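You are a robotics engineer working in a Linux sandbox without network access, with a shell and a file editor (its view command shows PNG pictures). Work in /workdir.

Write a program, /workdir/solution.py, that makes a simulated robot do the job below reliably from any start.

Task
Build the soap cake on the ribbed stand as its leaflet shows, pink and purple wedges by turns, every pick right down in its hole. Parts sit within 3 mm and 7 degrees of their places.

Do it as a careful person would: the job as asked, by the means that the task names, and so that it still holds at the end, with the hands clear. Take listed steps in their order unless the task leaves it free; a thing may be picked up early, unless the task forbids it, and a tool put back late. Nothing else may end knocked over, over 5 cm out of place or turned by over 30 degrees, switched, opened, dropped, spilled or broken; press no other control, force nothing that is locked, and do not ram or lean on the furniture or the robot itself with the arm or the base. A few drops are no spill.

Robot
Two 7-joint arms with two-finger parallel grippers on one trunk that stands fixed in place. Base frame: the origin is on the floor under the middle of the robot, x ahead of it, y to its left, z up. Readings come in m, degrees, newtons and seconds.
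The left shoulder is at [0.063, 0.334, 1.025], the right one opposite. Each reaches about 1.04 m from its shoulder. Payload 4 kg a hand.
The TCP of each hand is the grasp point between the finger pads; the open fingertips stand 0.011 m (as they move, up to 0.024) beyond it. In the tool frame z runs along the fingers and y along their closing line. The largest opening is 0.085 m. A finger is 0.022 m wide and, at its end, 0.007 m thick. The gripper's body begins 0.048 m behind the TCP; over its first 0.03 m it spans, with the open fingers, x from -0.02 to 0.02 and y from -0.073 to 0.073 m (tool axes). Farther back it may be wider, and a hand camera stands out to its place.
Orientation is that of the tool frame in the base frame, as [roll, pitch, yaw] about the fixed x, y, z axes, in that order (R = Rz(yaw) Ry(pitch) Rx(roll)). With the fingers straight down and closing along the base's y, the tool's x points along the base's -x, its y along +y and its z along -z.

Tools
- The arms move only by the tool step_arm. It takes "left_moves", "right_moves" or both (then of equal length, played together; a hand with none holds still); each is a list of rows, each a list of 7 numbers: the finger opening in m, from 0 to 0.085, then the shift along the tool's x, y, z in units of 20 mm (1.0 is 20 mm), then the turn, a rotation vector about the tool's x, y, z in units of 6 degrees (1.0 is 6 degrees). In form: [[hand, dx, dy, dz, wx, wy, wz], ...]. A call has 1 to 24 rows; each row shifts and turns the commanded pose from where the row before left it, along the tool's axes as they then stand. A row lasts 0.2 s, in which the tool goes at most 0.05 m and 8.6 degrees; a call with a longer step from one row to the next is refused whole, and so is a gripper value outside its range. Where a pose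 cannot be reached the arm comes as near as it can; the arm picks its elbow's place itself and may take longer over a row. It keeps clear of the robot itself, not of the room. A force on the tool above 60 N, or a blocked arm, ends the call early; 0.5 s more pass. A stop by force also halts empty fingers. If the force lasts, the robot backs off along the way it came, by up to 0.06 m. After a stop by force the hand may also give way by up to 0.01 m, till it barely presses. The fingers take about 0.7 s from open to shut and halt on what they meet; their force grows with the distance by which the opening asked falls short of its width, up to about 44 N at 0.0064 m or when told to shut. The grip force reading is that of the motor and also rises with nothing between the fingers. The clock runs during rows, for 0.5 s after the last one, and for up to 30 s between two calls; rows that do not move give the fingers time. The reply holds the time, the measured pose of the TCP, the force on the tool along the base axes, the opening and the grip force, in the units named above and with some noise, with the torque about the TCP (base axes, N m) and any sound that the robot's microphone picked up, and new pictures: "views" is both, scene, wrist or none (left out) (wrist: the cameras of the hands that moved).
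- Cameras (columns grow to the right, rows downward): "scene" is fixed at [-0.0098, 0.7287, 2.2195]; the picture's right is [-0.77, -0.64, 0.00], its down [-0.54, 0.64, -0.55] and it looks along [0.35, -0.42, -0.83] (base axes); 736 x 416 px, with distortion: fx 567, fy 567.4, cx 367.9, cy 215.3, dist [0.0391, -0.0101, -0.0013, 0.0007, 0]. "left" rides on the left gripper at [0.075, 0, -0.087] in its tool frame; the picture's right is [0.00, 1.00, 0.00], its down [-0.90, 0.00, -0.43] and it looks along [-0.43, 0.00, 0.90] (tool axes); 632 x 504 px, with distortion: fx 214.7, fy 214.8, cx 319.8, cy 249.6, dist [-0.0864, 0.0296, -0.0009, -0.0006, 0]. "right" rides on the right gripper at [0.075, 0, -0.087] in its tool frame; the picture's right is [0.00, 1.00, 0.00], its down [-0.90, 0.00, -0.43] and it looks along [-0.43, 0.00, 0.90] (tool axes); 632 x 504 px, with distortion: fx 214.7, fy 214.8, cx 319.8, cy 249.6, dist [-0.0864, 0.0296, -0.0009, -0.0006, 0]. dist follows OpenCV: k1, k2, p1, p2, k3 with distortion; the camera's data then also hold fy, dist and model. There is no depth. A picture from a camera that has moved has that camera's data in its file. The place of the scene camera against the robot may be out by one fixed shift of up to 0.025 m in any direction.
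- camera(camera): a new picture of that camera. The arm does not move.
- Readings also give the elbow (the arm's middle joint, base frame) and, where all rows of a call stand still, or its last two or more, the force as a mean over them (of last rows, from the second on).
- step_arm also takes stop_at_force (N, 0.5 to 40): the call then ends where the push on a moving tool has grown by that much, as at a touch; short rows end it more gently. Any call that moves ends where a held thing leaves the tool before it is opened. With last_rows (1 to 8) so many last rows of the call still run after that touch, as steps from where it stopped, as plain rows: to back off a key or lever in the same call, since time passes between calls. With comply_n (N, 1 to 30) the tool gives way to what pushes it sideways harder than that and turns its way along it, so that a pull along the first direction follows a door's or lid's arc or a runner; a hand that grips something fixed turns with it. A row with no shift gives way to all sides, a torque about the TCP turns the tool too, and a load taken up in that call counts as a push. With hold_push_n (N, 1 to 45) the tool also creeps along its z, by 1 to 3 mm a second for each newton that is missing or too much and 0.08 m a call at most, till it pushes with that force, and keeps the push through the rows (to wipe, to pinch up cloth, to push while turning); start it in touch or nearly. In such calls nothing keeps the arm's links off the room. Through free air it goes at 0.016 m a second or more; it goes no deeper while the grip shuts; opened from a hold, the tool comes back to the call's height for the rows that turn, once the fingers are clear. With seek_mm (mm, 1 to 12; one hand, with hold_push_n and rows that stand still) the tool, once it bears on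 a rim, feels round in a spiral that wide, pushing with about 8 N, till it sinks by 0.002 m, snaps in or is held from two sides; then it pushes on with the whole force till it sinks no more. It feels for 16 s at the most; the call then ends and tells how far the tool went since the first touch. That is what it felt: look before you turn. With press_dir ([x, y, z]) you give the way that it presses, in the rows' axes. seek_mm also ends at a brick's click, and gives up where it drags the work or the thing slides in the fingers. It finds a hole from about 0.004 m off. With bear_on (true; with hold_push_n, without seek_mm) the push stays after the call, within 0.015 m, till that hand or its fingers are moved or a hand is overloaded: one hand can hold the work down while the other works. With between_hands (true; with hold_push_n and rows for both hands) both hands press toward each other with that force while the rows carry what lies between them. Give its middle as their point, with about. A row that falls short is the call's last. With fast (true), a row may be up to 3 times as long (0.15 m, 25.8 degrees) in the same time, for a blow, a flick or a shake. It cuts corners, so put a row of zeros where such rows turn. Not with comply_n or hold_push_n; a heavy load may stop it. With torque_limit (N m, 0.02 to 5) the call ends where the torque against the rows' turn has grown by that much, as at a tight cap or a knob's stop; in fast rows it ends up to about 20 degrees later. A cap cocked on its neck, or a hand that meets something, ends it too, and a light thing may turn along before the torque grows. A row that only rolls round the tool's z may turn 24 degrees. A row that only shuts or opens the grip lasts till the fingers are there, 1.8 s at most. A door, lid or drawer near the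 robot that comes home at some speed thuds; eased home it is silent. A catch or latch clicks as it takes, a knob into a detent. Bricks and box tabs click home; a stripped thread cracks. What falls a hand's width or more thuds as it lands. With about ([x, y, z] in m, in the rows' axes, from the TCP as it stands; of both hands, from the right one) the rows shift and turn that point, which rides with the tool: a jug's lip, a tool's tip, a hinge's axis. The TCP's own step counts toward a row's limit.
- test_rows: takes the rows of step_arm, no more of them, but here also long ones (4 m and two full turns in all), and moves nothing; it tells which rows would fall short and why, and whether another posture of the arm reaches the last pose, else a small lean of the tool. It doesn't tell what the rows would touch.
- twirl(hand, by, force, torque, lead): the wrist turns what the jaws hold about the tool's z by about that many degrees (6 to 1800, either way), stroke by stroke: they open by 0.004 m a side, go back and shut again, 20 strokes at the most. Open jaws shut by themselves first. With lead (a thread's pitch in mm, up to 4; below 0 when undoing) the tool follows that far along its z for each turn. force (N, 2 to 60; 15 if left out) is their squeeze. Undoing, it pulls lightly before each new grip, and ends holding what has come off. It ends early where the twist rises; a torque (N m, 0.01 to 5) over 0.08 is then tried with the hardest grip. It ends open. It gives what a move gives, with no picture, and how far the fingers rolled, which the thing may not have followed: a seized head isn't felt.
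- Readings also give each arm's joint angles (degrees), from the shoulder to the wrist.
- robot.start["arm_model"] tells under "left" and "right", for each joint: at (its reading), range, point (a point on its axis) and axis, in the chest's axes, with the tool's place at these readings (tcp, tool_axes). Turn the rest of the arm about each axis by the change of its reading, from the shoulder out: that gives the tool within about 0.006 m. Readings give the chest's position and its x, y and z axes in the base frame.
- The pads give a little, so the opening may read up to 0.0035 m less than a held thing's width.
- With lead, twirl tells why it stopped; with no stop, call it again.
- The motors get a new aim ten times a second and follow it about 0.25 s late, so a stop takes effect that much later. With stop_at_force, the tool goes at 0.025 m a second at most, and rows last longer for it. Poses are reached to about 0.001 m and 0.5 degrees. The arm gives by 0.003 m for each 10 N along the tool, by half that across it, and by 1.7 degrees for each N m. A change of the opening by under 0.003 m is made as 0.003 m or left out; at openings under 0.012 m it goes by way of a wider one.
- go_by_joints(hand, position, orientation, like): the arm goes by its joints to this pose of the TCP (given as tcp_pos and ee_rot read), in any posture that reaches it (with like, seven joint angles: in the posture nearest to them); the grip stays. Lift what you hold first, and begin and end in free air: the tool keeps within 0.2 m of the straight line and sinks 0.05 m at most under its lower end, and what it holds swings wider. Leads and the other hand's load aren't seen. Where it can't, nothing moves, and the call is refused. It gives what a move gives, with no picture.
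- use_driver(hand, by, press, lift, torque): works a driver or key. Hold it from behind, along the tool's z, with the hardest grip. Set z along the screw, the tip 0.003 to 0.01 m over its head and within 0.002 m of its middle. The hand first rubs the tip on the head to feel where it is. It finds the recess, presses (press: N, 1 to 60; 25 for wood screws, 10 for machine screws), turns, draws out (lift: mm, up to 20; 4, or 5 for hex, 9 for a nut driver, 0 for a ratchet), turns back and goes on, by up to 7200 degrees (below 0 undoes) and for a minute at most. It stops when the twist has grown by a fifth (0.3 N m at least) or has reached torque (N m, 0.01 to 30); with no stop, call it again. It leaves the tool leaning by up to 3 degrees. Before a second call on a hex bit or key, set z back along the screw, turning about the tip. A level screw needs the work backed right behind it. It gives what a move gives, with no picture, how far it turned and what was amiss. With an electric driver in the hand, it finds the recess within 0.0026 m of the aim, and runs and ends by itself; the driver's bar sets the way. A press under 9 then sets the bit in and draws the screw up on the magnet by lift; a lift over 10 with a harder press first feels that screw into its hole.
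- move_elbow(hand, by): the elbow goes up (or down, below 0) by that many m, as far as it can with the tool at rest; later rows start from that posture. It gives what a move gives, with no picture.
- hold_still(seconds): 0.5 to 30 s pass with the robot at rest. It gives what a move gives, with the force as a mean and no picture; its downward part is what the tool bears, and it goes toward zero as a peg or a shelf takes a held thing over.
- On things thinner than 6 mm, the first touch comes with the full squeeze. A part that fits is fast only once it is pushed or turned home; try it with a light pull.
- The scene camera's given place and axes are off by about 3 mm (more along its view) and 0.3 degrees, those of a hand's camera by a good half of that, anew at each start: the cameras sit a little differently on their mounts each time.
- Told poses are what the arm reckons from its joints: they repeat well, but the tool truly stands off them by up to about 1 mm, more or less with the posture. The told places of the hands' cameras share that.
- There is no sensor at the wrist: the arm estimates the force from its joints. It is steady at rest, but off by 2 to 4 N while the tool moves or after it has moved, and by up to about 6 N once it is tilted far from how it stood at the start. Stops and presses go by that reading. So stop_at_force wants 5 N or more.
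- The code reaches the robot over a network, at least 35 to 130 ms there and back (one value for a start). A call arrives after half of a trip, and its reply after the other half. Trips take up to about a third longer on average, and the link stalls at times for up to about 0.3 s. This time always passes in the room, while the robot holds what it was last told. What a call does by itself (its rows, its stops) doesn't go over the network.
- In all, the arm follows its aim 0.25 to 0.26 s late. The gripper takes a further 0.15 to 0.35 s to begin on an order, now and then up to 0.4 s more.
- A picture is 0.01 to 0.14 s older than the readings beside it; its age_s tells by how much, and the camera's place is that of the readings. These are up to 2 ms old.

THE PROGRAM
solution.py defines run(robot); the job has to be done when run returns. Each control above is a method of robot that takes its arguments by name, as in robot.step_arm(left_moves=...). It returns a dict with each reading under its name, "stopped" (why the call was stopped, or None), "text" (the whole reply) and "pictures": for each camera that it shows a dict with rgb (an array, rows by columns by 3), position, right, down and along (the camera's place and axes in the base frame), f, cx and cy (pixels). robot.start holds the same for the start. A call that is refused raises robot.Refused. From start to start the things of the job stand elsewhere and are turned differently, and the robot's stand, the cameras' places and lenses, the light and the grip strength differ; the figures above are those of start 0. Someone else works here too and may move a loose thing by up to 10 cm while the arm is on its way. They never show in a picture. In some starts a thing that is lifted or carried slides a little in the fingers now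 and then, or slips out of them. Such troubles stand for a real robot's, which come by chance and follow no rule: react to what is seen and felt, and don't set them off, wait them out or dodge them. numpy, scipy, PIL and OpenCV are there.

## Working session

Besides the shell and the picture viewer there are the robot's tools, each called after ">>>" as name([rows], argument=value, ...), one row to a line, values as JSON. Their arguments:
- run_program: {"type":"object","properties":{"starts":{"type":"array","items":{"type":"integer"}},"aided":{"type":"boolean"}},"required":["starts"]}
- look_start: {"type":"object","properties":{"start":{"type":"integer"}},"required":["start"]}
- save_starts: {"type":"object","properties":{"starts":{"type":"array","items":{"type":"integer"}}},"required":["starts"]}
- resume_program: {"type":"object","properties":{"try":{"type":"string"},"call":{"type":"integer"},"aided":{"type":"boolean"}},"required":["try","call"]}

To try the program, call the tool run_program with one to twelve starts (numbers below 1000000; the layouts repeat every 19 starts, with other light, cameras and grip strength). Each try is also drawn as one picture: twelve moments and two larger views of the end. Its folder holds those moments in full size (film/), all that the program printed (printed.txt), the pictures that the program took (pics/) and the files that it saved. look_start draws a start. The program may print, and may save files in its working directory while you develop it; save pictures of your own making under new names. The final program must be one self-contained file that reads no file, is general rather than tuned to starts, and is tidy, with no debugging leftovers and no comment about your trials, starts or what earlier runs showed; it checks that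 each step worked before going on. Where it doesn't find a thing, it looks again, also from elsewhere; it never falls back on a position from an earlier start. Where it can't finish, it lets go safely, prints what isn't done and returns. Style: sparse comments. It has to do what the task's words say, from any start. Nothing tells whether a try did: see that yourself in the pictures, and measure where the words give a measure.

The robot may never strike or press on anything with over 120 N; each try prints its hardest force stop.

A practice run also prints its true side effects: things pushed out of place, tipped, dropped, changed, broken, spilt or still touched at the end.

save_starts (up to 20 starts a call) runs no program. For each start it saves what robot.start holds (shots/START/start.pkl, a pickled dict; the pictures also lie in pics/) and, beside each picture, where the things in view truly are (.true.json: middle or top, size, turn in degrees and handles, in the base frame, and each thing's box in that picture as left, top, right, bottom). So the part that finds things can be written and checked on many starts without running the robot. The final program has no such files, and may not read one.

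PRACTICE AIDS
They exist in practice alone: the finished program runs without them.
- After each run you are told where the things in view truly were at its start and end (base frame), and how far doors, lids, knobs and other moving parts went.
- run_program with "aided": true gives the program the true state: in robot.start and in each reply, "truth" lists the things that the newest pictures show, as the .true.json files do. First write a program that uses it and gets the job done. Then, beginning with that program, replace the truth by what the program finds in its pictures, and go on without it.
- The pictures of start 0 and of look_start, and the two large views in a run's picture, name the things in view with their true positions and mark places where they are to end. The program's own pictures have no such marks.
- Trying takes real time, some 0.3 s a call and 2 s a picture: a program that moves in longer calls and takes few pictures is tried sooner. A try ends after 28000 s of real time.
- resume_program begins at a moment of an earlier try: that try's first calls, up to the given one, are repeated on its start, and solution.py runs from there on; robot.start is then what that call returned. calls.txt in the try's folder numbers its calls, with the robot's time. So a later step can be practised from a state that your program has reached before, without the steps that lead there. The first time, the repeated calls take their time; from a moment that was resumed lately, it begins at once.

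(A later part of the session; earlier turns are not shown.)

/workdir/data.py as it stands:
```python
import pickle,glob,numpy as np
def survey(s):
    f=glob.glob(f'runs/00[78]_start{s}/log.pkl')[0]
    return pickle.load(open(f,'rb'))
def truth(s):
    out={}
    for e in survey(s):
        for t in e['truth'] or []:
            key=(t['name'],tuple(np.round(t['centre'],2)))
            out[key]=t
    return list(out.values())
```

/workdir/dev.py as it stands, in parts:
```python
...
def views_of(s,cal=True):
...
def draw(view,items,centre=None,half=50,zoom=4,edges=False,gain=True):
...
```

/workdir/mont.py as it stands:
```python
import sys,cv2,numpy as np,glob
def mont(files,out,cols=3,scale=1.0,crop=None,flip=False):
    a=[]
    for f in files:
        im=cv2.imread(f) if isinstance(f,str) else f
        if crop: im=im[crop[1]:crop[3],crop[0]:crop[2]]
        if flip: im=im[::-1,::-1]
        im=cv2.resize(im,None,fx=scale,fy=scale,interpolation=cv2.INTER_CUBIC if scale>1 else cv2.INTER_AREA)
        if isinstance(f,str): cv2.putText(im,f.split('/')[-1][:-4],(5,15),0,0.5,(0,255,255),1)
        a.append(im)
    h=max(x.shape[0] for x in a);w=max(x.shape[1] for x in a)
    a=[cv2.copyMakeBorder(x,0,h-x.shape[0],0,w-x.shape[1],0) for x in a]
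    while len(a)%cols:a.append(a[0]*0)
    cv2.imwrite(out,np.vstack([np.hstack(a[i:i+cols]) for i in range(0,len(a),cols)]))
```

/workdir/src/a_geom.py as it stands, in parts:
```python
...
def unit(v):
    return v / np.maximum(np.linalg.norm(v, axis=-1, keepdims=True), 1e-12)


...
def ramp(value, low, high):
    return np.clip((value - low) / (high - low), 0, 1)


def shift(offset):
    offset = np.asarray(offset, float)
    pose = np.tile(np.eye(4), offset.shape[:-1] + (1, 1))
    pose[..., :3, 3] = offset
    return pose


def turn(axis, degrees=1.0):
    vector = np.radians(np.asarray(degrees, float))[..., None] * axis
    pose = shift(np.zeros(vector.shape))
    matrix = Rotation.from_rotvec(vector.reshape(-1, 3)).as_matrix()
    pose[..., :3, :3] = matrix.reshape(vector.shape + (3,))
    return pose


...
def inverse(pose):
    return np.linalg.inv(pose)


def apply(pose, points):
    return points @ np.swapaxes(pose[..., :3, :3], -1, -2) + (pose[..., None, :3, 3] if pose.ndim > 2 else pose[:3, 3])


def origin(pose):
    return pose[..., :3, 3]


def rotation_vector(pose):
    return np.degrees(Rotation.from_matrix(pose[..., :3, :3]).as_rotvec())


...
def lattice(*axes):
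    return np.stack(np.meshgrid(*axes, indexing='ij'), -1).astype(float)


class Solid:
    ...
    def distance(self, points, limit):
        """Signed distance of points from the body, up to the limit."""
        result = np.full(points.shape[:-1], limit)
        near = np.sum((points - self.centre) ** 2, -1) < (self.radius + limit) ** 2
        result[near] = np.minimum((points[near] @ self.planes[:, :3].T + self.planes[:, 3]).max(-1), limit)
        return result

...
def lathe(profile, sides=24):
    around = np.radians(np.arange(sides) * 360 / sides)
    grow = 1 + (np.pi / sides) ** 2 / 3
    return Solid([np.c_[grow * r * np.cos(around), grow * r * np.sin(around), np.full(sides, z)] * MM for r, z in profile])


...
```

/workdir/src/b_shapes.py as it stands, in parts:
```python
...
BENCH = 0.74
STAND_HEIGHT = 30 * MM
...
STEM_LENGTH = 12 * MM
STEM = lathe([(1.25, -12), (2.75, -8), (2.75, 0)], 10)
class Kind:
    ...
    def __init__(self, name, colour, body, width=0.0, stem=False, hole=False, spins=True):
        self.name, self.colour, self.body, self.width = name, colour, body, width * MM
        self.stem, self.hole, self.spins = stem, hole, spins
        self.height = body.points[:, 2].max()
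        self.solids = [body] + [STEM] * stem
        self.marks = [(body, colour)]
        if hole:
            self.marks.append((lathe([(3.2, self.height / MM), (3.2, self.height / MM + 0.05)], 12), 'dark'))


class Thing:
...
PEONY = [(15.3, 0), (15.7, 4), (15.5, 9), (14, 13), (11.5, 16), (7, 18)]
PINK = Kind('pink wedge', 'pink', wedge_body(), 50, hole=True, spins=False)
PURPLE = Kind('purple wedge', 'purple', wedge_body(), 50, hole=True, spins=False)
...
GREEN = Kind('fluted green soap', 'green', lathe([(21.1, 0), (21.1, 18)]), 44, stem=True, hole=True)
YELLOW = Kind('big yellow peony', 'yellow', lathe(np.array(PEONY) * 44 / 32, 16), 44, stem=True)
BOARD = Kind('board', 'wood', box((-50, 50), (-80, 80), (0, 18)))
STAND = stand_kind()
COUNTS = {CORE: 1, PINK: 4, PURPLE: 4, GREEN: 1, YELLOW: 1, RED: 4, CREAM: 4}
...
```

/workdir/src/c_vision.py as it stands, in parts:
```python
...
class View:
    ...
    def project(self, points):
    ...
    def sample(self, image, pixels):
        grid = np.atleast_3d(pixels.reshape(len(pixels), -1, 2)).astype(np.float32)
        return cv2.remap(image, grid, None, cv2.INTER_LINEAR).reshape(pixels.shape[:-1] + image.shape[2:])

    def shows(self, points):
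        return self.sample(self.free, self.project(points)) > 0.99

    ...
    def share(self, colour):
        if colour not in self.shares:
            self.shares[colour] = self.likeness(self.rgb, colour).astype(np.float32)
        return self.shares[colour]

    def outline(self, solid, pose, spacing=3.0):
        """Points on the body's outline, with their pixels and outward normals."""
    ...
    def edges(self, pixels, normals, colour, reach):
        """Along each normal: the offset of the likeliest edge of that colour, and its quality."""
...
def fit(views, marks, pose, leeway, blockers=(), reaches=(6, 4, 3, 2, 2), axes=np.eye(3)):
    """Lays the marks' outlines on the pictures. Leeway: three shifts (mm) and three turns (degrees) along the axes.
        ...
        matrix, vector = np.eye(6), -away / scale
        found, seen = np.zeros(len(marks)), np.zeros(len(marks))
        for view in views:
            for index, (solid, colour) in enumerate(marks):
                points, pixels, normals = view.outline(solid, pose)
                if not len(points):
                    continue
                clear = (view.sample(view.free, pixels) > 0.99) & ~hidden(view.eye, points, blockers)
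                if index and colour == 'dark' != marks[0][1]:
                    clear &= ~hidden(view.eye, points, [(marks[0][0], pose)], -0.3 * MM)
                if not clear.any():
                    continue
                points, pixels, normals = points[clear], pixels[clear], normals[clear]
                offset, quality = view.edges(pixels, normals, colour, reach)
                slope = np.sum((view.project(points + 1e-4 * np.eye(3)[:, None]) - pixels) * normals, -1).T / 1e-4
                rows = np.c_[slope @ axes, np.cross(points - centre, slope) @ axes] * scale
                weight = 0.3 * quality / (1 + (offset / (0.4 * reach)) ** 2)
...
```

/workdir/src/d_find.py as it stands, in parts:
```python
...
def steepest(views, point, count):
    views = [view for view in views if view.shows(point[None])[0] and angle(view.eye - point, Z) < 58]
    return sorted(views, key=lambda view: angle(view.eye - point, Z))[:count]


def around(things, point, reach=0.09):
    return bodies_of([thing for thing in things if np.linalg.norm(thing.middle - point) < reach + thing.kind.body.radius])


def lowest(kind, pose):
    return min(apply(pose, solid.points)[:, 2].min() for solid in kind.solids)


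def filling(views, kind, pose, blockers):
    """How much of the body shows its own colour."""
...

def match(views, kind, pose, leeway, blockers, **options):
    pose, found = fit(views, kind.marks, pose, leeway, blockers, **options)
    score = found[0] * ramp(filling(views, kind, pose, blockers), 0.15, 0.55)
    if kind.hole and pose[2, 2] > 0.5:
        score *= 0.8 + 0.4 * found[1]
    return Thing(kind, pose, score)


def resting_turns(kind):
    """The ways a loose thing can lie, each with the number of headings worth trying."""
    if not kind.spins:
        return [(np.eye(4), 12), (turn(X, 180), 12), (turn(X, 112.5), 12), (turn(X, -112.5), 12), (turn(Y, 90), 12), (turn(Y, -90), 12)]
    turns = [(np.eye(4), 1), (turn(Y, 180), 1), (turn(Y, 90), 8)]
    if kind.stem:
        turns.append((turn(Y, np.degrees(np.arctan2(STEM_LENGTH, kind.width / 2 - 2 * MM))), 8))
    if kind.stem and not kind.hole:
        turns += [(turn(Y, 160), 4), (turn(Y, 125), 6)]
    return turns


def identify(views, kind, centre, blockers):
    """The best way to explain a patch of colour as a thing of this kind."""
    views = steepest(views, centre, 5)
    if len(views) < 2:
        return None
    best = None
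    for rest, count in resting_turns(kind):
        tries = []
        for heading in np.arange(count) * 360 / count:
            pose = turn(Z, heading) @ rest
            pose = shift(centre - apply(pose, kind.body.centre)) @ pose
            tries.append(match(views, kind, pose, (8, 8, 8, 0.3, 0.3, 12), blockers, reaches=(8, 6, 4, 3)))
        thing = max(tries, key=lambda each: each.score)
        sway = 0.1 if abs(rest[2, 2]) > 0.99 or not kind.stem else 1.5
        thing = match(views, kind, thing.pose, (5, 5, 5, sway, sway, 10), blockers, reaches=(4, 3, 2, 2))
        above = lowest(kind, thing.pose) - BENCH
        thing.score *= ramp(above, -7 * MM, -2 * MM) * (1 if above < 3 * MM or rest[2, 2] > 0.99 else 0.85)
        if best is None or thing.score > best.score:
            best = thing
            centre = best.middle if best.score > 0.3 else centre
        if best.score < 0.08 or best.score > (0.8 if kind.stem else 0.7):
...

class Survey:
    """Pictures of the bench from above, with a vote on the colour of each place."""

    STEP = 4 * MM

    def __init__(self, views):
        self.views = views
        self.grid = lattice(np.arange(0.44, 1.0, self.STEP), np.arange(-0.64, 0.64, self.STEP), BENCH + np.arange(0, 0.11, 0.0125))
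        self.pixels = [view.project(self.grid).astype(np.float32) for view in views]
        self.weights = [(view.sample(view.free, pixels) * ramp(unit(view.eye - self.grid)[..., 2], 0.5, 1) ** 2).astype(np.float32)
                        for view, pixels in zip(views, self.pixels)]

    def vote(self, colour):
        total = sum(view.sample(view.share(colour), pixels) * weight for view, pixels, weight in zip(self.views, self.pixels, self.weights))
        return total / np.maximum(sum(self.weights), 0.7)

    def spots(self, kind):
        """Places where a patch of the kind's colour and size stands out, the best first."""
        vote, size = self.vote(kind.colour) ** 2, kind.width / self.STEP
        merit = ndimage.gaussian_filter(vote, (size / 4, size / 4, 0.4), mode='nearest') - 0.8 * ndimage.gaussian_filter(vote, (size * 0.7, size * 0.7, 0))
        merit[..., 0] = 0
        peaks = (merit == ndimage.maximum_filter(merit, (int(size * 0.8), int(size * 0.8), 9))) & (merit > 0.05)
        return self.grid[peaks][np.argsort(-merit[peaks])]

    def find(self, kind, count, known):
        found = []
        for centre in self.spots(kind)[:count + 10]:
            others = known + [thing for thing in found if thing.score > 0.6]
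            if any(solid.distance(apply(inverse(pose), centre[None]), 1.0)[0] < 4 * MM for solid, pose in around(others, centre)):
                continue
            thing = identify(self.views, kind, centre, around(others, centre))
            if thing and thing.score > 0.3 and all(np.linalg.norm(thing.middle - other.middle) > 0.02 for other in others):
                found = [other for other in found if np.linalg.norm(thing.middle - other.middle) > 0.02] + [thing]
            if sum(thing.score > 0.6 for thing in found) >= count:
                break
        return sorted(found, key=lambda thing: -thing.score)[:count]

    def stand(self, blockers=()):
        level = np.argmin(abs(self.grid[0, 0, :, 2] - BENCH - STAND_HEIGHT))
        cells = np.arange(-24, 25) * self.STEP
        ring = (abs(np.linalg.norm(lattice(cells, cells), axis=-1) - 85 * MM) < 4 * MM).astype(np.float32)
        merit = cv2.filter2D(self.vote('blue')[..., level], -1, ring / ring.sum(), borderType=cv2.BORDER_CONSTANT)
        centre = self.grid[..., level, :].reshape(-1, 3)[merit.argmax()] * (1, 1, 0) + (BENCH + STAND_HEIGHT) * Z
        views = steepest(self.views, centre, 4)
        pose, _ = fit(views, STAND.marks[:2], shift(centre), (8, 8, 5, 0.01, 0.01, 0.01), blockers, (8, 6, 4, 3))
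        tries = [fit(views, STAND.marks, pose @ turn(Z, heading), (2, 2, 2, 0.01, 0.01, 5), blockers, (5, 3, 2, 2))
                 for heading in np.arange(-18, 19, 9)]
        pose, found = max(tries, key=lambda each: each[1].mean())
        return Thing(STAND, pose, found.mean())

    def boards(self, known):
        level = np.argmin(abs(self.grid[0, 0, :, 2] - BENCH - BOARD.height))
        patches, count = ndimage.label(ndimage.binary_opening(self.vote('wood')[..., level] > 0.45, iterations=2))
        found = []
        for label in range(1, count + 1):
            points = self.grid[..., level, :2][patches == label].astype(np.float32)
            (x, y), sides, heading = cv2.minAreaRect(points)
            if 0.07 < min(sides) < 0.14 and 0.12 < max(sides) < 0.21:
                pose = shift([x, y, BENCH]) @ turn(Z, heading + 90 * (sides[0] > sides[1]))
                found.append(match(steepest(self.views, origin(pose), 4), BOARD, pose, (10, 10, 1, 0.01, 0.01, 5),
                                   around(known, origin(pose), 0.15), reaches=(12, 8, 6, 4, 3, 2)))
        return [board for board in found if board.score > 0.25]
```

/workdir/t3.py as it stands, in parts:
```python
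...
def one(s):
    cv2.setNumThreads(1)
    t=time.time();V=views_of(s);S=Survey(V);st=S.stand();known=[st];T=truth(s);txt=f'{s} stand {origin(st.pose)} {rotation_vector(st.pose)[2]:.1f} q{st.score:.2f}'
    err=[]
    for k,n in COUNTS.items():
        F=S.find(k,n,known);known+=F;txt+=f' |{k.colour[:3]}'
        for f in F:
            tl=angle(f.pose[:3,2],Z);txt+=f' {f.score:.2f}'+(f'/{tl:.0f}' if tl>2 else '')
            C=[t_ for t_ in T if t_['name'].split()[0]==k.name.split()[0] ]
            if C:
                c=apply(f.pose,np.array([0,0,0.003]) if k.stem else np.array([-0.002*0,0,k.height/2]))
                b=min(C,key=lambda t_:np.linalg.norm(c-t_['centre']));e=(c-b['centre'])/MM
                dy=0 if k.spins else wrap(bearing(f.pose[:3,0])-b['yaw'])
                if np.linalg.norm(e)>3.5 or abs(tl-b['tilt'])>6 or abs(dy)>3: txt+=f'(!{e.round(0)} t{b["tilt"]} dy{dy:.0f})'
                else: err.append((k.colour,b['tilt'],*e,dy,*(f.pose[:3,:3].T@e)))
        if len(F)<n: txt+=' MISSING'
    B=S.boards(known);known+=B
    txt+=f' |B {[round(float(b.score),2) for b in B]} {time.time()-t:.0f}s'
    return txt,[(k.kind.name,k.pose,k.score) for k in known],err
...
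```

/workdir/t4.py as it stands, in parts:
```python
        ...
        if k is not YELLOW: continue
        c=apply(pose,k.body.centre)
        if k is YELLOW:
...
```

```bash
cd /workdir && python - <<'E'
s=open('src/b_shapes.py').read()
s=s.replace("lathe(np.array(PEONY) * 44 / 32, 16)","lathe([(21.3, 0), (21.5, 6), (19.5, 13.5), (15.5, 19.5), (9, 22)], 16)").replace("(-80, 80), (0, 18)","(-85, 85), (0, 18)")
s=s.replace("""        if hole:
""","""        if stem:
            self.marks.append((STEM, 'tan'))
        if hole:
""")
open('src/b_shapes.py','w').write(s)
s=open('src/c_vision.py').read()
s=s.replace("if index and colour == 'dark' != marks[0][1]:","if colour != marks[0][1]:")
open('src/c_vision.py','w').write(s)
s=open('src/d_find.py').read()
a=s.index('def match(');b=s.index('class Survey')
s=s[:a]+'''def match(views, kind, pose, leeway, blockers, **options):
    """Fits the kind to the pictures. The score asks for a hole or a stem where one must show."""
    pose, found = fit(views, kind.marks, pose, leeway, blockers, **options)
    score = found[0] * ramp(filling(views, kind, pose, blockers), 0.15, 0.55)
    if kind.hole:
        score *= 0.7 + 0.4 * found[-1] if pose[2, 2] > 0.5 else 0.8
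    if kind.stem and pose[2, 2] < 0.5:
        score *= 0.75 + 0.5 * min(found[1], 0.5)
    return Thing(kind, pose, score)


def resting_turns(kind):
    """The ways a loose thing can lie, each with the number of headings worth trying."""
    if not kind.spins:
        return [(turn(axis, tilt), 12) for axis, tilt in ((X, 0), (X, 180), (X, 112.5), (X, -112.5), (Y, 90), (Y, -90))]
    tilts = [(0, 1), (180, 1), (90, 8)]
    if kind.stem:
        tilts.insert(1, (np.degrees(np.arctan2(STEM_LENGTH, kind.width / 2 - 2.3 * MM)), 8))
    if kind.stem and not kind.hole:
        tilts += [(160, 4), (125, 6)]
    return [(turn(Y, tilt), count) for tilt, count in tilts]


def grounds(centre, things):
    """The heights of what could bear a thing at this place."""
    tops = []
    for thing in things:
        top = apply(thing.pose, thing.kind.body.points)[:, 2].max()
        inside = thing.kind.body.distance(apply(inverse(thing.pose), np.array([[*centre[:2], top - 3 * MM]])), 1.0)[0]
        if inside < 0:
            tops.append((top - 4 * MM * (thing.kind is STAND), inside))
    return [top for top, _ in sorted(tops)[-1:]] + [BENCH] * all(inside > -12 * MM or top > 0 > inside > -2.9 * MM for top, inside in tops)


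def identify(views, kind, centre, things):
    """The best way to explain a patch of colour as a thing of this kind at rest."""
    views, blockers = steepest(views, centre * (1, 1, 0) + (BENCH + 0.03) * Z, 5), around(things, centre)
    best = None
    for rest, count in resting_turns(kind) if len(views) > 1 else ():
        upright = rest[2, 2] > 0.999
        heights = [ground - lowest(kind, rest) for ground in grounds(centre, things)]
        if upright and kind.stem:
            heights += [ground for ground in grounds(centre, things) if ground > BENCH]
        tries = []
        for height in heights:
            for heading in np.arange(count) * 360 / count:
                pose = shift(height * Z) @ turn(Z, heading) @ rest
                pose = shift((centre - apply(pose, kind.body.centre)) * (1, 1, 0)) @ pose
                tries.append(match(views, kind, pose, (8, 8, 0.1, 0.1, 0.1, 12), blockers, reaches=(8, 5, 3)))
        sway = 0.1 if upright else 0.5
        thing = match(views, kind, max(tries, key=lambda each: each.score).pose, (5, 5, 0.25, sway, sway, 10), blockers, reaches=(4, 3, 2, 2))
        if best is None or thing.score > best.score:
            best = thing
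            centre = best.middle if best.score > 0.3 else centre
        if best.score < 0.04 or best.score > (0.85 if kind.stem else 0.65):
            break
    return best


'''+s[b:]
s=s.replace("""    tops = []
    for thing in things:
        top = apply(thing.pose, thing.kind.body.points)[:, 2].max()
        inside = thing.kind.body.distance(apply(inverse(thing.pose), np.array([[*centre[:2], top - 3 * MM]])), 1.0)[0]
        if inside < 0:
            tops.append((top - 4 * MM * (thing.kind is STAND), inside))
    return [top for top, _ in sorted(tops)[-1:]] + [BENCH] * all(inside > -12 * MM or top > 0 > inside > -2.9 * MM for top, inside in tops)
""","""    tops, by_bench = [], True
    for thing in things:
        corners = apply(thing.pose, thing.kind.body.points).astype(np.float32)
        inside = cv2.pointPolygonTest(cv2.convexHull(corners[:, :2].copy()), (float(centre[0]), float(centre[1])), True)
        by_bench &= inside < 8 * MM
        if inside > 0:
            tops.append(corners[:, 2].max() - 4 * MM * (thing.kind is STAND))
    return sorted(tops)[-1:] + [BENCH] * by_bench
""")
s=s.replace("identify(self.views, kind, centre, around(others, centre))","identify(self.views, kind, centre, others)")
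s=s.replace("for solid, pose in around(others, centre)):","for solid, pose in around(parts, centre)):").replace("""            if any(solid.distance""","""            parts = [thing for thing in others if thing.kind is not BOARD]
            if any(solid.distance""")
open('src/d_find.py','w').write(s)
s=open('t3.py').read()
s=s.replace("    B=S.boards(known);known+=B\n","").replace("    err=[]\n","    err=[];B=S.boards(known);known+=B\n").replace("np.array([-0.002*0,0,k.height/2])","k.body.centre").replace("stand {origin(st.pose)} {rotation_vector(st.pose)[2]:.1f} q{st.score:.2f}","z{st.pose[2,3]*1000:.0f}").replace("{f.score:.2f}","{f.score*100:.0f}")
open('t3.py','w').write(s)
E
export OMP_NUM_THREADS=1 OPENBLAS_NUM_THREADS=1; time python t3.py
```

```text
0 z770 |ivo 94 |pin 92 85 80 80 |pur 94 81 76 75 |gre MISSING |yel 68 |red 88/41 87 84 80/41 |cre 77 73 46(![ 1.  1. -6.] t0 dy0) 37(![ 1.  1. -6.] t0 dy0) |B [] 20s
1 z771 |ivo 80 |pin 86 84 81 78 |pur 86 79 75 68 |gre 42 |yel 67 |red 88/41 87 86 46(![ 1.  2. -6.] t0 dy0) |cre 77 71(![ 1. -1. -2.] t160 dy0) 65 65 |B [0.32] 20s
2 z768 |ivo 67 |pin 68 66 64 61 |pur 90 86 59 59 |gre 46 |yel 54/160 |red 85 69 68/41 53(![ 0.  0. -6.] t0 dy0) |cre 78/180 64 59 41(![ 1.  2. -6.] t0 dy0) |B [] 35s
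3 z770 |ivo 89 |pin 78 75 75 34/113(![ 1. -9. 13.] t0 dy-2) |pur 86 81 74 71 |gre 91 |yel 51/31 |red 91 90/41 87 39(![ 3. -2. -6.] t0 dy0) |cre 78/41 76 75 50(![-1.  1.  6.] t0 dy0) |B [0.29] 31s
4 z769 |ivo 92 |pin 93 88 84 80 |pur 83 79 76 76 |gre 80 |yel 64 |red 85 81 53(![ 1.  2. -6.] t0 dy0) 49(![ 2.  2. -6.] t0 dy0) |cre 75 75 68/41 39(![  43. -114.   20.] t40 dy0) |B [0.29] 20s
5 z770 |ivo 83 |pin 86 86 85 78 |pur 82 79 77 77 |gre 79 |yel 49/31 |red 89 87 84 84 |cre 81 76 73 72 |B [0.27] 16s
6 z771 |ivo 63 |pin 86 73 69 68 |pur 71 63 61 51 |gre MISSING |yel 40/31 |red 89 73 71 42(![ 1. -2. -6.] t0 dy0) |cre 84 81 75 68 |B [] 26s
7 z769 |ivo 87 |pin 102 88 83 75 |pur 75 71 68 61 |gre 36 |yel 74 |red 90 89 88/41 83/41 |cre 80 78/41 75/41 75 |B [0.32] 17s
8 z771 |ivo 88 |pin 84 84 81 72 |pur 96 87 80 74 |gre MISSING |yel 65 |red 92 81 60(![1. 1. 5.] t0 dy0) 56(![0. 2. 5.] t0 dy0) |cre 78 74 71 43(![ 3. -1. -6.] t0 dy0) |B [0.26] 32s
9 z770 |ivo 85 |pin 83 82 77 38/112(![  1. -10.  13.] t0 dy2) |pur 89 80 79 73 |gre 68/32 |yel 43/31 |red 90/41 88 83 45(![-1.  2. -6.] t0 dy0) |cre 75 74 68 37(![ 1. -1. -6.] t0 dy0) |B [] 30s
10 z769 |ivo 86 |pin 86 84 78 73 |pur 82 79 78 77 |gre 91 |yel 50 |red 87 87 85 34/90(![ 2. -5. -5.] t0 dy0) |cre 79 77 72 58(![-1.  1.  7.] t0 dy0) |B [0.3] 21s
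11 z770 |ivo 90 |pin 93 89 85 85 |pur 90 80 75 75 |gre 99 |yel 56 |red 91 88 87 52(![ 1. -1. -6.] t0 dy0) |cre 83 81 76/41 54(![-1.  1.  6.] t0 dy0) |B [0.29] 26s
12 z771 |ivo 75 |pin 73 72 72 58 |pur 74 74 74 68 |gre 92 |yel 72 |red 89 86 54/41(![ 2.  0. -9.] t0 dy0) 45(![ 1.  2. -6.] t0 dy0) |cre 80 78 75/41 43(![ 0. -0.  7.] t0 dy0) |B [0.27] 30s
13 z769 |ivo 92 |pin 93 90 89 84 |pur 80 78 78 74 |gre 79/32 |yel 63 |red 90/41 90/41 88 43(![-1.  2.  7.] t0 dy0) |cre 80/41 77 74 73/41 |B [0.31] 16s
14 z768 |ivo 88 |pin 80 77 31/112(![ 0. 19. 13.] t0 dy-1) MISSING |pur 70 69 68 59 |gre 65 |yel 68 |red 75 74 74 67 |cre 78 74 68/41 34(![0. 2. 6.] t0 dy0) |B [0.26, 0.3] 24s
15 z769 |ivo 81 |pin 99 93 90 83 |pur 85 85 79 78 |gre MISSING |yel 58 |red 89 86 81/41 67 |cre 80 72 43(![ 2.  0. -6.] t0 dy0) 36(![ 1.  1. -6.] t0 dy0) |B [0.25] 15s
16 z768 |ivo 72 |pin 98 91 80 70 |pur 73 71 70 58 |gre MISSING |yel 57/31 |red 86/41 80/41 MISSING |cre 84/41 81 80 45(![ 0. -0. -6.] t0 dy0) |B [0.26] 23s
17 z770 |ivo 73 |pin 95 94 87 83 |pur 80 78 73 70 |gre 80/32 |yel 65 |red 86/41 84 46/41(![-1. -1. -9.] t0 dy0) 44(![ 0.  1. -6.] t0 dy0) |cre 82 81 74/41 70/41 |B [] 11s
18 z770 |ivo 80 |pin 85 82 81 80 |pur 65 61 30/180(![ 1. -8.  0.] t0 dy6) MISSING |gre MISSING |yel 58/32 |red 90/41 87 83 82 |cre 85 80 76 36(![ 2.  1. -6.] t0 dy0) |B [] 25s
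pink 0 72 [ 0.28  0.29  0.32  0.03  0.06 -0.04  0.32] [0.51 0.57 0.27 0.37 0.59 0.63 0.27]
purple 0 74 [ 0.43  0.47  0.3   0.03  0.04 -0.03  0.3 ] [0.58 0.63 0.21 0.39 0.73 0.78 0.21]
cream 0 47 [0.19 0.29 0.01 0.   0.18 0.29 0.01] [0.61 0.75 0.14 0.   0.6  0.75 0.14]
cream 1 13 [-0.09  0.56 -0.25  0.   -0.36  0.48 -0.59] [0.65 0.92 0.45 0.   0.68 0.7  0.43]
red 0 43 [0.49 0.7  0.16 0.   0.5  0.69 0.16] [0.69 0.77 0.54 0.   0.69 0.77 0.54]
red 1 15 [ 0.15  0.02 -0.16  0.    0.13 -0.16 -0.1 ] [0.46 0.9  0.49 0.   0.77 0.57 0.59]
real	3m47.846s
user	6m25.793s
sys	0m11.460s
```

```bash
cd /workdir && cat > t5.py <<'E'
from dev import *
ims=[]
for s in (0,18):
    V=views_of(s);S=Survey(V)
    ims.append((np.clip(np.stack([S.vote(c)[...,l] for c,l in(('purple',3),('wood',1),('pink',3))],-1),0,1)[::-1,::-1]*255).astype(np.uint8).repeat(2,0).repeat(2,1))
    import builtins
    _m=match;R=[]
    def match(*a,**k): r=_m(*a,**k);R.append(r);return r
    import dev;dev.match=match
    S.boards([]);dev.match=_m;match=_m
    print([(origin(b.pose),b.score) for b in R])
    ims.append(draw(V[1],[(BOARD.marks,b.pose) for b in R],zoom=1,edges=True)[:280])
    ims.append(draw(V[7],[(BOARD.marks,b.pose) for b in R],zoom=1,edges=True)[:280])
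mont(ims,'v/a.png',3)
E
python t5.py
```

```text
[(array([ 0.6611, -0.1649,  0.7466]), np.float64(0.09209887560081007)), (array([0.6701, 0.2832, 0.7452]), np.float64(0.10150731233504406))]
[(array([ 0.6721, -0.1599,  0.743 ]), np.float64(0.09852361524667719)), (array([0.6702, 0.2838, 0.7453]), np.float64(0.10588608822655356))]
```

View /workdir/v/a.png

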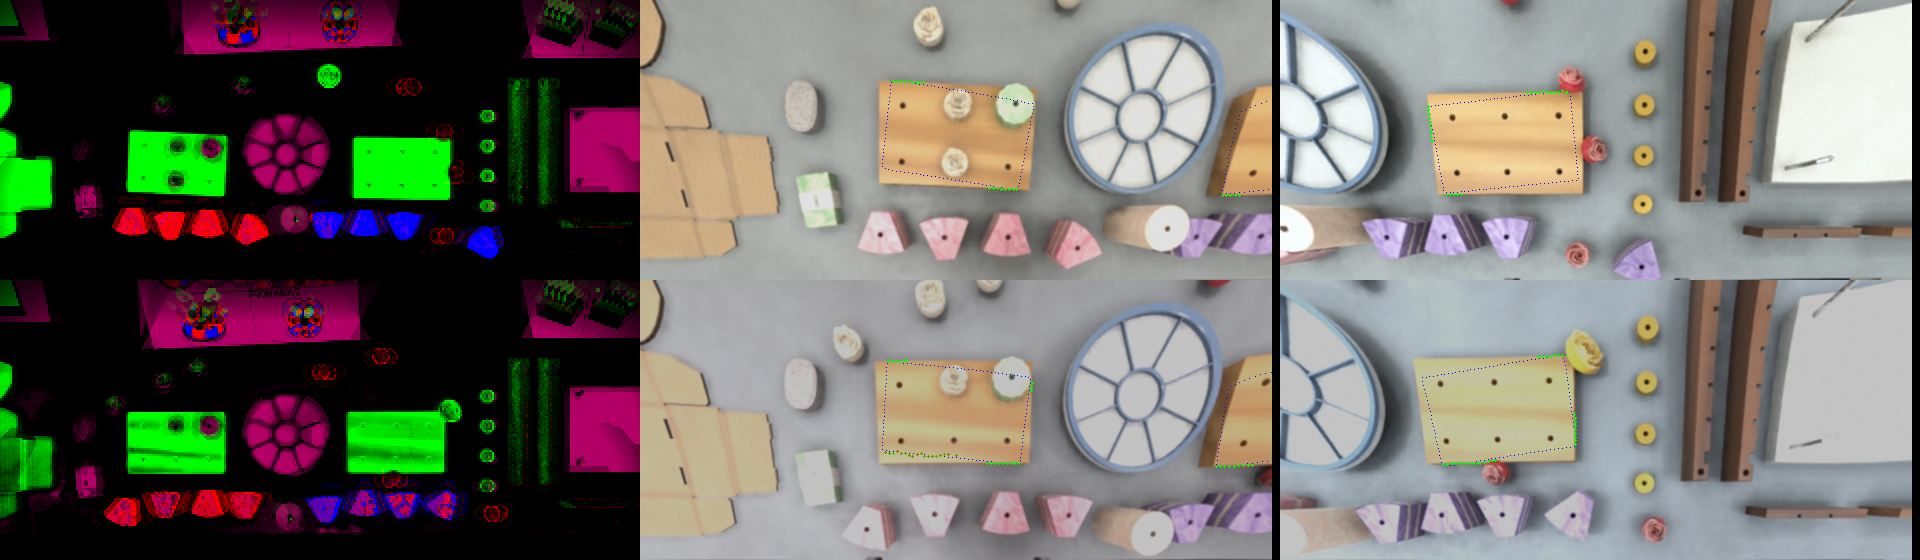

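```bash
cd /workdir && sed -i 's/box((-50, 50), (-85, 85), (0, 18))/box((-60, 60), (-97.5, 97.5), (0, 18))/' src/b_shapes.py && sed -i 's/0.07 < min(sides) < 0.14 and 0.12 < max(sides) < 0.21/0.09 < min(sides) < 0.18 and 0.16 < max(sides) < 0.26/; s/(10, 10, 1, 0.01, 0.01, 5)/(10, 10, 0.1, 0.01, 0.01, 5)/' src/d_find.py && cat > t5.py <<'E'
from dev import *
B=[]
for s in (3,9,14,18,0):
    V=views_of(s);S=Survey(V);T=truth(s)
    for b in S.boards([]):
        print(origin(b.pose),round(b.score,2),end=' ');pose=b.pose
        for v in steepest(V,origin(pose),4):
            P,uv,n=v.outline(BOARD.body,pose,2);d,q=v.edges(uv,n,'wood',6)
            g=np.sum((v.project(P+1e-4*np.eye(3)[:,None])-uv)*n,-1).T/1e-4;N=abs(unit(g)@pose[:3,:3])
            ok=(q>0.5)&v.shows(P);B.append(np.c_[N[:,0]>N[:,1],P[:,2]>0.75,d/np.linalg.norm(g,axis=1)/MM][ok])
    k=PURPLE if s==18 else PINK
    print('\n',S.spots(k)[:8].round(3).tolist(),'\n',[t['centre'][:2] for t in T if t['name'].startswith(k.colour)])
B=np.concatenate(B)
for a in(0,1):
  for b in(0,1):
    d=B[(B[:,0]==a)&(B[:,1]==b),2]
    if len(d): print('x' if a else 'y','top' if b else 'bot',np.percentile(d,[10,25,50,75,90]).round(1),d.mean().round(1))
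E
python t5.py
```

```text
[ 0.6678 -0.1932  0.7399] 0.49 [0.667  0.2446 0.7399] 0.64 
 [[0.528, 0.096, 0.765], [0.548, 0.244, 0.765], [0.552, 0.164, 0.765], [0.556, 0.2, 0.84], [0.552, 0.312, 0.79], [0.884, 0.128, 0.79], [0.94, -0.224, 0.752], [0.904, -0.016, 0.778]] 
 [[0.529, 0.095], [0.551, 0.172], [0.547, 0.247], [0.556, 0.323]]
[0.6708 0.1817 0.74  ] 0.6 [ 0.6732 -0.2578  0.74  ] 0.54 
 [[0.532, 0.284, 0.765], [0.548, 0.044, 0.765], [0.548, 0.188, 0.752], [0.552, 0.22, 0.84], [0.552, 0.108, 0.815], [0.876, 0.104, 0.778], [0.884, -0.252, 0.778], [0.74, -0.64, 0.752]] 
 [[0.547, 0.047], [0.551, 0.122], [0.547, 0.197], [0.533, 0.285]]
[ 0.6541 -0.0847  0.74  ] 0.45 [0.6702 0.3392 0.7399] 0.53 
 [[0.536, 0.424, 0.752], [0.564, 0.216, 0.815], [0.556, 0.384, 0.84], [0.548, 0.344, 0.765], [0.54, 0.264, 0.752], [0.916, -0.4, 0.752], [0.596, 0.516, 0.765], [0.536, 0.124, 0.815]] 
 [[0.559, 0.196], [0.551, 0.272], [0.547, 0.347], [0.541, 0.426]]
[ 0.6733 -0.1564  0.74  ] 0.61 [0.6722 0.283  0.74  ] 0.5 
 [[0.54, -0.02, 0.765], [0.556, -0.204, 0.828], [0.896, 0.216, 0.765], [0.552, -0.256, 0.752], [0.544, -0.176, 0.752], [0.552, -0.144, 0.802], [0.552, -0.104, 0.752], [0.9, 0.264, 0.778]] 
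 [[0.538, -0.014], [0.551, -0.092], [0.547, -0.167], [0.549, -0.251]]
[ 0.6611 -0.1681  0.74  ] 0.61 [0.6707 0.2816 0.74  ] 0.5 
 [[0.548, 0.296, 0.778], [0.54, 0.132, 0.778], [0.548, 0.224, 0.79], [0.552, 0.376, 0.778], [0.552, 0.18, 0.84], [0.92, 0.24, 0.765], [0.564, 0.052, 0.815], [0.912, -0.452, 0.752]] 
 [[0.534, 0.138], [0.551, 0.222], [0.547, 0.297], [0.555, 0.373]]
y bot [-5.6 -5.2 -2.5 -0.4  0. ] -2.7
y top [-5.  -4.1 -1.8 -0.3  0.1] -2.1
x bot [-2.2 -1.6 -1.1 -0.7 -0.3] -1.2
x top [-1.3 -0.8 -0.5 -0.1  0.1] -0.6
```

```bash
cd /workdir && sed -i 's/(-97.5, 97.5), (0, 18)/(-95, 95), (0, 18)/' src/b_shapes.py && python - <<'E'
s=open('src/d_find.py').read()
a=s.index('class Survey')
s=s[:a]+'''class Survey:
    """Pictures of the bench from above, which vote on the colour of each place."""

    STEP = 3 * MM
    GRID = lattice(np.arange(0.40, 1.02, STEP), np.arange(-0.68, 0.68, STEP), [0])[:, :, 0]

    def __init__(self, views):
        self.views = views

    def vote(self, colour, height):
        points, total, weights = self.GRID + height * Z, 0, 0
        for view in self.views:
            pixels = view.project(points)
            weight = view.sample(view.free, pixels) * ramp(unit(view.eye - points)[..., 2], 0.5, 1) ** 3
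            total = total + weight * np.sqrt(view.sample(cv2.blur(view.share(colour), (3, 3)), pixels))
            weights = weights + weight
        return (total / np.maximum(weights, 0.3)) ** 2

    def spots(self, kind):
        """Places where a patch of the kind's colour and size stands out: on the bench first, then higher up."""
        size = kind.width / self.STEP
        for height in BENCH + max(kind.height - 8 * MM, 0.02) + np.array([0, 0.035, 0.07]):
            vote = self.vote(kind.colour, height) ** 2
            merit = ndimage.gaussian_filter(vote, size / 4) - 0.8 * ndimage.gaussian_filter(vote, size * 0.6)
            peaks = (merit == ndimage.maximum_filter(merit, int(size * 0.8))) & (merit > 0.03)
            yield from (self.GRID[peaks] + height * Z)[np.argsort(-merit[peaks])][:COUNTS[kind] + 5]

    def find(self, kind, count, known):
        found = []
        for centre in self.spots(kind):
            others = known + [thing for thing in found if thing.score > 0.5]
            parts = [thing for thing in others if thing.kind is not BOARD]
            if any(solid.distance(apply(inverse(pose), centre[None]), 1.0)[0] < 4 * MM for solid, pose in around(parts, centre)):
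                continue
            thing = identify(self.views, kind, centre, others)
            if thing and thing.score > 0.3 and all(np.linalg.norm(thing.middle - other.middle) > 0.02 for other in parts):
                found.append(thing)
                found.sort(key=lambda each: -each.score)
                found = [each for index, each in enumerate(found)
                         if all(np.linalg.norm(each.middle - other.middle) > 0.02 for other in found[:index])]
            if sum(thing.score > 0.5 for thing in found) >= count:
                break
        return found[:count]

    def stand(self, blockers=()):
        height = BENCH + STAND_HEIGHT
        cells = np.arange(-32, 33) * self.STEP
        ring = (abs(np.linalg.norm(lattice(cells, cells), axis=-1) - 85 * MM) < 4 * MM) * 1.0
        merit = cv2.filter2D(self.vote('blue', height), -1, ring, borderType=cv2.BORDER_CONSTANT)
        centre = self.GRID.reshape(-1, 3)[merit.argmax()] + height * Z
        views = steepest(self.views, centre, 4)
        pose, _ = fit(views, STAND.marks[:2], shift(centre), (8, 8, 5, 0.01, 0.01, 0.01), blockers, (8, 6, 4, 3))
        tries = [fit(views, STAND.marks, pose @ turn(Z, heading), (2, 2, 2, 0.01, 0.01, 5), blockers, (5, 3, 2, 2))
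                 for heading in np.arange(-18, 19, 9)]
        pose, found = max(tries, key=lambda each: each[1].mean())
        return Thing(STAND, pose, found.mean())

    def boards(self):
        patches, count = ndimage.label(ndimage.binary_opening(self.vote('wood', BENCH + BOARD.height) > 0.35, iterations=2))
        found = []
        for label in range(1, count + 1):
            (x, y), sides, heading = cv2.minAreaRect(self.GRID[patches == label][:, :2].astype(np.float32))
            if 0.09 < min(sides) < 0.18 and 0.16 < max(sides) < 0.26:
                tries = [match(steepest(self.views, np.array([x, y, BENCH]), 4), BOARD, shift([x, y, BENCH]) @ turn(Z, guess),
                               (10, 10, 0.1, 0.01, 0.01, 5), [], reaches=(20, 14, 10, 6, 4, 3, 2))
                         for guess in heading + 90 * (sides[0] > sides[1]) + np.array([0, -8, 8])]
                found.append(max(tries, key=lambda board: board.score))
        return [board for board in found if board.score > 0.3]
'''
open('src/d_find.py','w').write(s)
s=open('t3.py').read()
s=s.replace("S.boards(known)","S.boards()")
open('t3.py','w').write(s)
E
export OMP_NUM_THREADS=1 OPENBLAS_NUM_THREADS=1; time python t3.py
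```

```text
0 z770 |ivo 93 |pin 92 85 80 80 |pur 94 80 76 75 |gre 94 |yel 68 |red 87 87/41 84 83/41 |cre 80 77 73 73 |B [0.83, 0.76] 10s
1 z771 |ivo 81 |pin 85 84 81 78 |pur 86 79 75 68 |gre 89 |yel 67 |red 87/41 87 86 80 |cre 79 71(![ 1. -1. -2.] t160 dy0) 65 65 |B [0.77, 0.61] 9s
2 z768 |ivo 66 |pin 69 66 64 61 |pur 90 85 61 59 |gre 69 |yel 63 |red 85 74 69 68/41 |cre 78/180 65 64 59 |B [0.64, 0.67] 16s
3 z770 |ivo MISSING |pin 76 75 69 34/113(![ 1. -9. 13.] t0 dy-2) |pur 86 81 71 67 |gre 91 |yel 59 |red 91 90/41 86 80 |cre 79/41 77 75 73 |B [0.76, 0.74] 29s
4 z769 |ivo 93 |pin 93 88 80 80 |pur 84 79 76 76 |gre 79 |yel 63 |red 85 81 80 76 |cre 80 75 75 68/41 |B [0.74, 0.61] 12s
5 z770 |ivo 84 |pin 86 86 85 78 |pur 82 79 77 77 |gre 78 |yel 61 |red 90 87 84 84 |cre 83 76 76 76 |B [0.76, 0.71] 11s
6 z771 |ivo 63 |pin 86 73 69 66 |pur 71 63 62 55 |gre 54 |yel 57 |red 89 73 71 67 |cre 84 82 79 68 |B [0.81, 0.67] 13s
7 z769 |ivo 87 |pin 102 87 85 76 |pur 75 71 68 61 |gre 92 |yel 74 |red 90 89 87/41 83/41 |cre 81 76/41 75 75/41 |B [0.66, 0.64] 10s
8 z771 |ivo 88 |pin 84 81 81 72 |pur 96 87 80 74 |gre 88 |yel 65 |red 92 81 79 76 |cre 80 78 74 71 |B [0.79, 0.64] 10s
9 z770 |ivo MISSING |pin 82 77 77 58/180(![ 0. -1.  0.] t0 dy-0) |pur 88 79 79 75 |gre 68/32 |yel 40 |red 90/41 88 83 75 |cre 75 74 74 68 |B [0.75, 0.79] 15s
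10 z769 |ivo 88 |pin 90 84 75 73 |pur 82 81 79 75 |gre 91 |yel 56 |red 87 86 85 79 |cre 79 78 78 70 |B [0.75, 0.8] 10s
11 z770 |ivo 90 |pin 93 89 85 85 |pur 90 80 75 75 |gre 99 |yel 58 |red 91 88 87 85 |cre 83 83 82 76/41 |B [0.8, 0.77] 9s
12 z771 |ivo 75 |pin 74 72 72 58 |pur 74 74 73 68 |gre 91 |yel 73 |red 89 85 84 81 |cre 81 78 77 76/41 |B [0.77, 0.73] 12s
13 z769 |ivo 92 |pin 93 90 89 84 |pur 79 78 78 74 |gre 78/32 |yel 63 |red 90/41 89/41 88 82 |cre 79/41 77 74 73/41 |B [0.81, 0.65] 10s
14 z768 |ivo MISSING |pin 79 77 74 70 |pur 71 70 67 59 |gre 65 |yel 67 |red 79 79 74 74 |cre 79 74 66/41 31/41(![ 8. -4. 27.] t0 dy0) |B [0.71, 0.67] 25s
15 z769 |ivo 81 |pin 99 93 90 83 |pur 85 84 79 78 |gre 96 |yel 67 |red 89 86 83 82/41 |cre 80 79 77 72 |B [0.77, 0.65] 10s
16 z768 |ivo 71 |pin 98 91 83 67 |pur 75 73 71 58 |gre 94 |yel 58/31 |red 86/41 82 80/41 73 |cre 83/41 82 80 73 |B [0.74, 0.79] 12s
17 z770 |ivo 73 |pin 95 94 87 83 |pur 80 78 73 70 |gre 81/32 |yel 65 |red 84/41 84 79 78 |cre 82 81 75/41 72/41 |B [0.68, 0.85] 11s
18 z770 |ivo MISSING |pin 85 81 80 78 |pur 60 54 44/180(![1. 1. 0.] t0 dy-1) MISSING |gre 90 |yel 57/31 |red 90/41 87 83 82 |cre 83 82 80 77 |B [0.81, 0.79] 29s
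pink 0 74 [ 0.27  0.33  0.32  0.03  0.06 -0.03  0.32] [0.5  0.61 0.26 0.36 0.58 0.68 0.26]
purple 0 74 [ 0.42  0.46  0.3   0.03  0.03 -0.02  0.3 ] [0.57 0.63 0.21 0.39 0.73 0.76 0.21]
cream 0 61 [ 0.21  0.33 -0.03  0.    0.2   0.33 -0.03] [0.57 0.71 0.07 0.   0.57 0.71 0.07]
cream 1 13 [-0.05  0.53 -0.25  0.   -0.46  0.34 -0.67] [0.83 0.97 0.44 0.   0.66 0.9  0.41]
red 0 61 [0.44 0.66 0.02 0.   0.45 0.65 0.02] [0.68 0.77 0.09 0.   0.69 0.77 0.09]
red 1 15 [ 0.15  0.02 -0.17  0.    0.11 -0.15 -0.12] [0.45 0.92 0.48 0.   0.79 0.56 0.59]
real	2m24.236s
user	4m16.027s
sys	0m8.548s
```

```bash
cd /workdir && cat > t5.py <<'E'
from dev import *
ims=[]
for s in (3,14,18):
    V=views_of(s);S=Survey(V)
    ims.append((np.clip(np.stack([S.vote(c,l) for c,l in(('ivory',0.807),('cream',0.76),('purple' if s==18 else 'pink',0.777))],-1),0,1)[::-1,::-1]*255).astype(np.uint8))
    ims[-1]=cv2.resize(ims[-1],None,fx=1.39,fy=1.39)
    ims.append(np.clip(V[2 if s!=14 else 0].rgb,0,255).astype(np.uint8)[:290,:,::-1])
    ims.append(np.clip(V[8 if s!=14 else 2].rgb,0,255).astype(np.uint8)[:290,:,::-1])
    print(np.array(list(S.spots(CORE))[:6]).round(3).tolist())
mont(ims,'v/a.png',3)
E
python t5.py
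```

```text
[[0.883, -0.497, 0.807], [0.886, -0.053, 0.807], [0.736, -0.557, 0.807], [0.886, 0.133, 0.807], [0.55, 0.604, 0.807], [0.553, 0.568, 0.807]]
[[0.883, -0.053, 0.807], [0.88, 0.301, 0.807], [0.883, -0.452, 0.807], [0.604, 0.607, 0.807], [0.634, 0.601, 0.807], [0.862, 0.136, 0.807]]
[[0.883, -0.458, 0.807], [0.886, -0.035, 0.807], [0.631, -0.602, 0.807], [0.88, 0.112, 0.807], [0.664, -0.521, 0.807], [0.724, -0.617, 0.807]]
```

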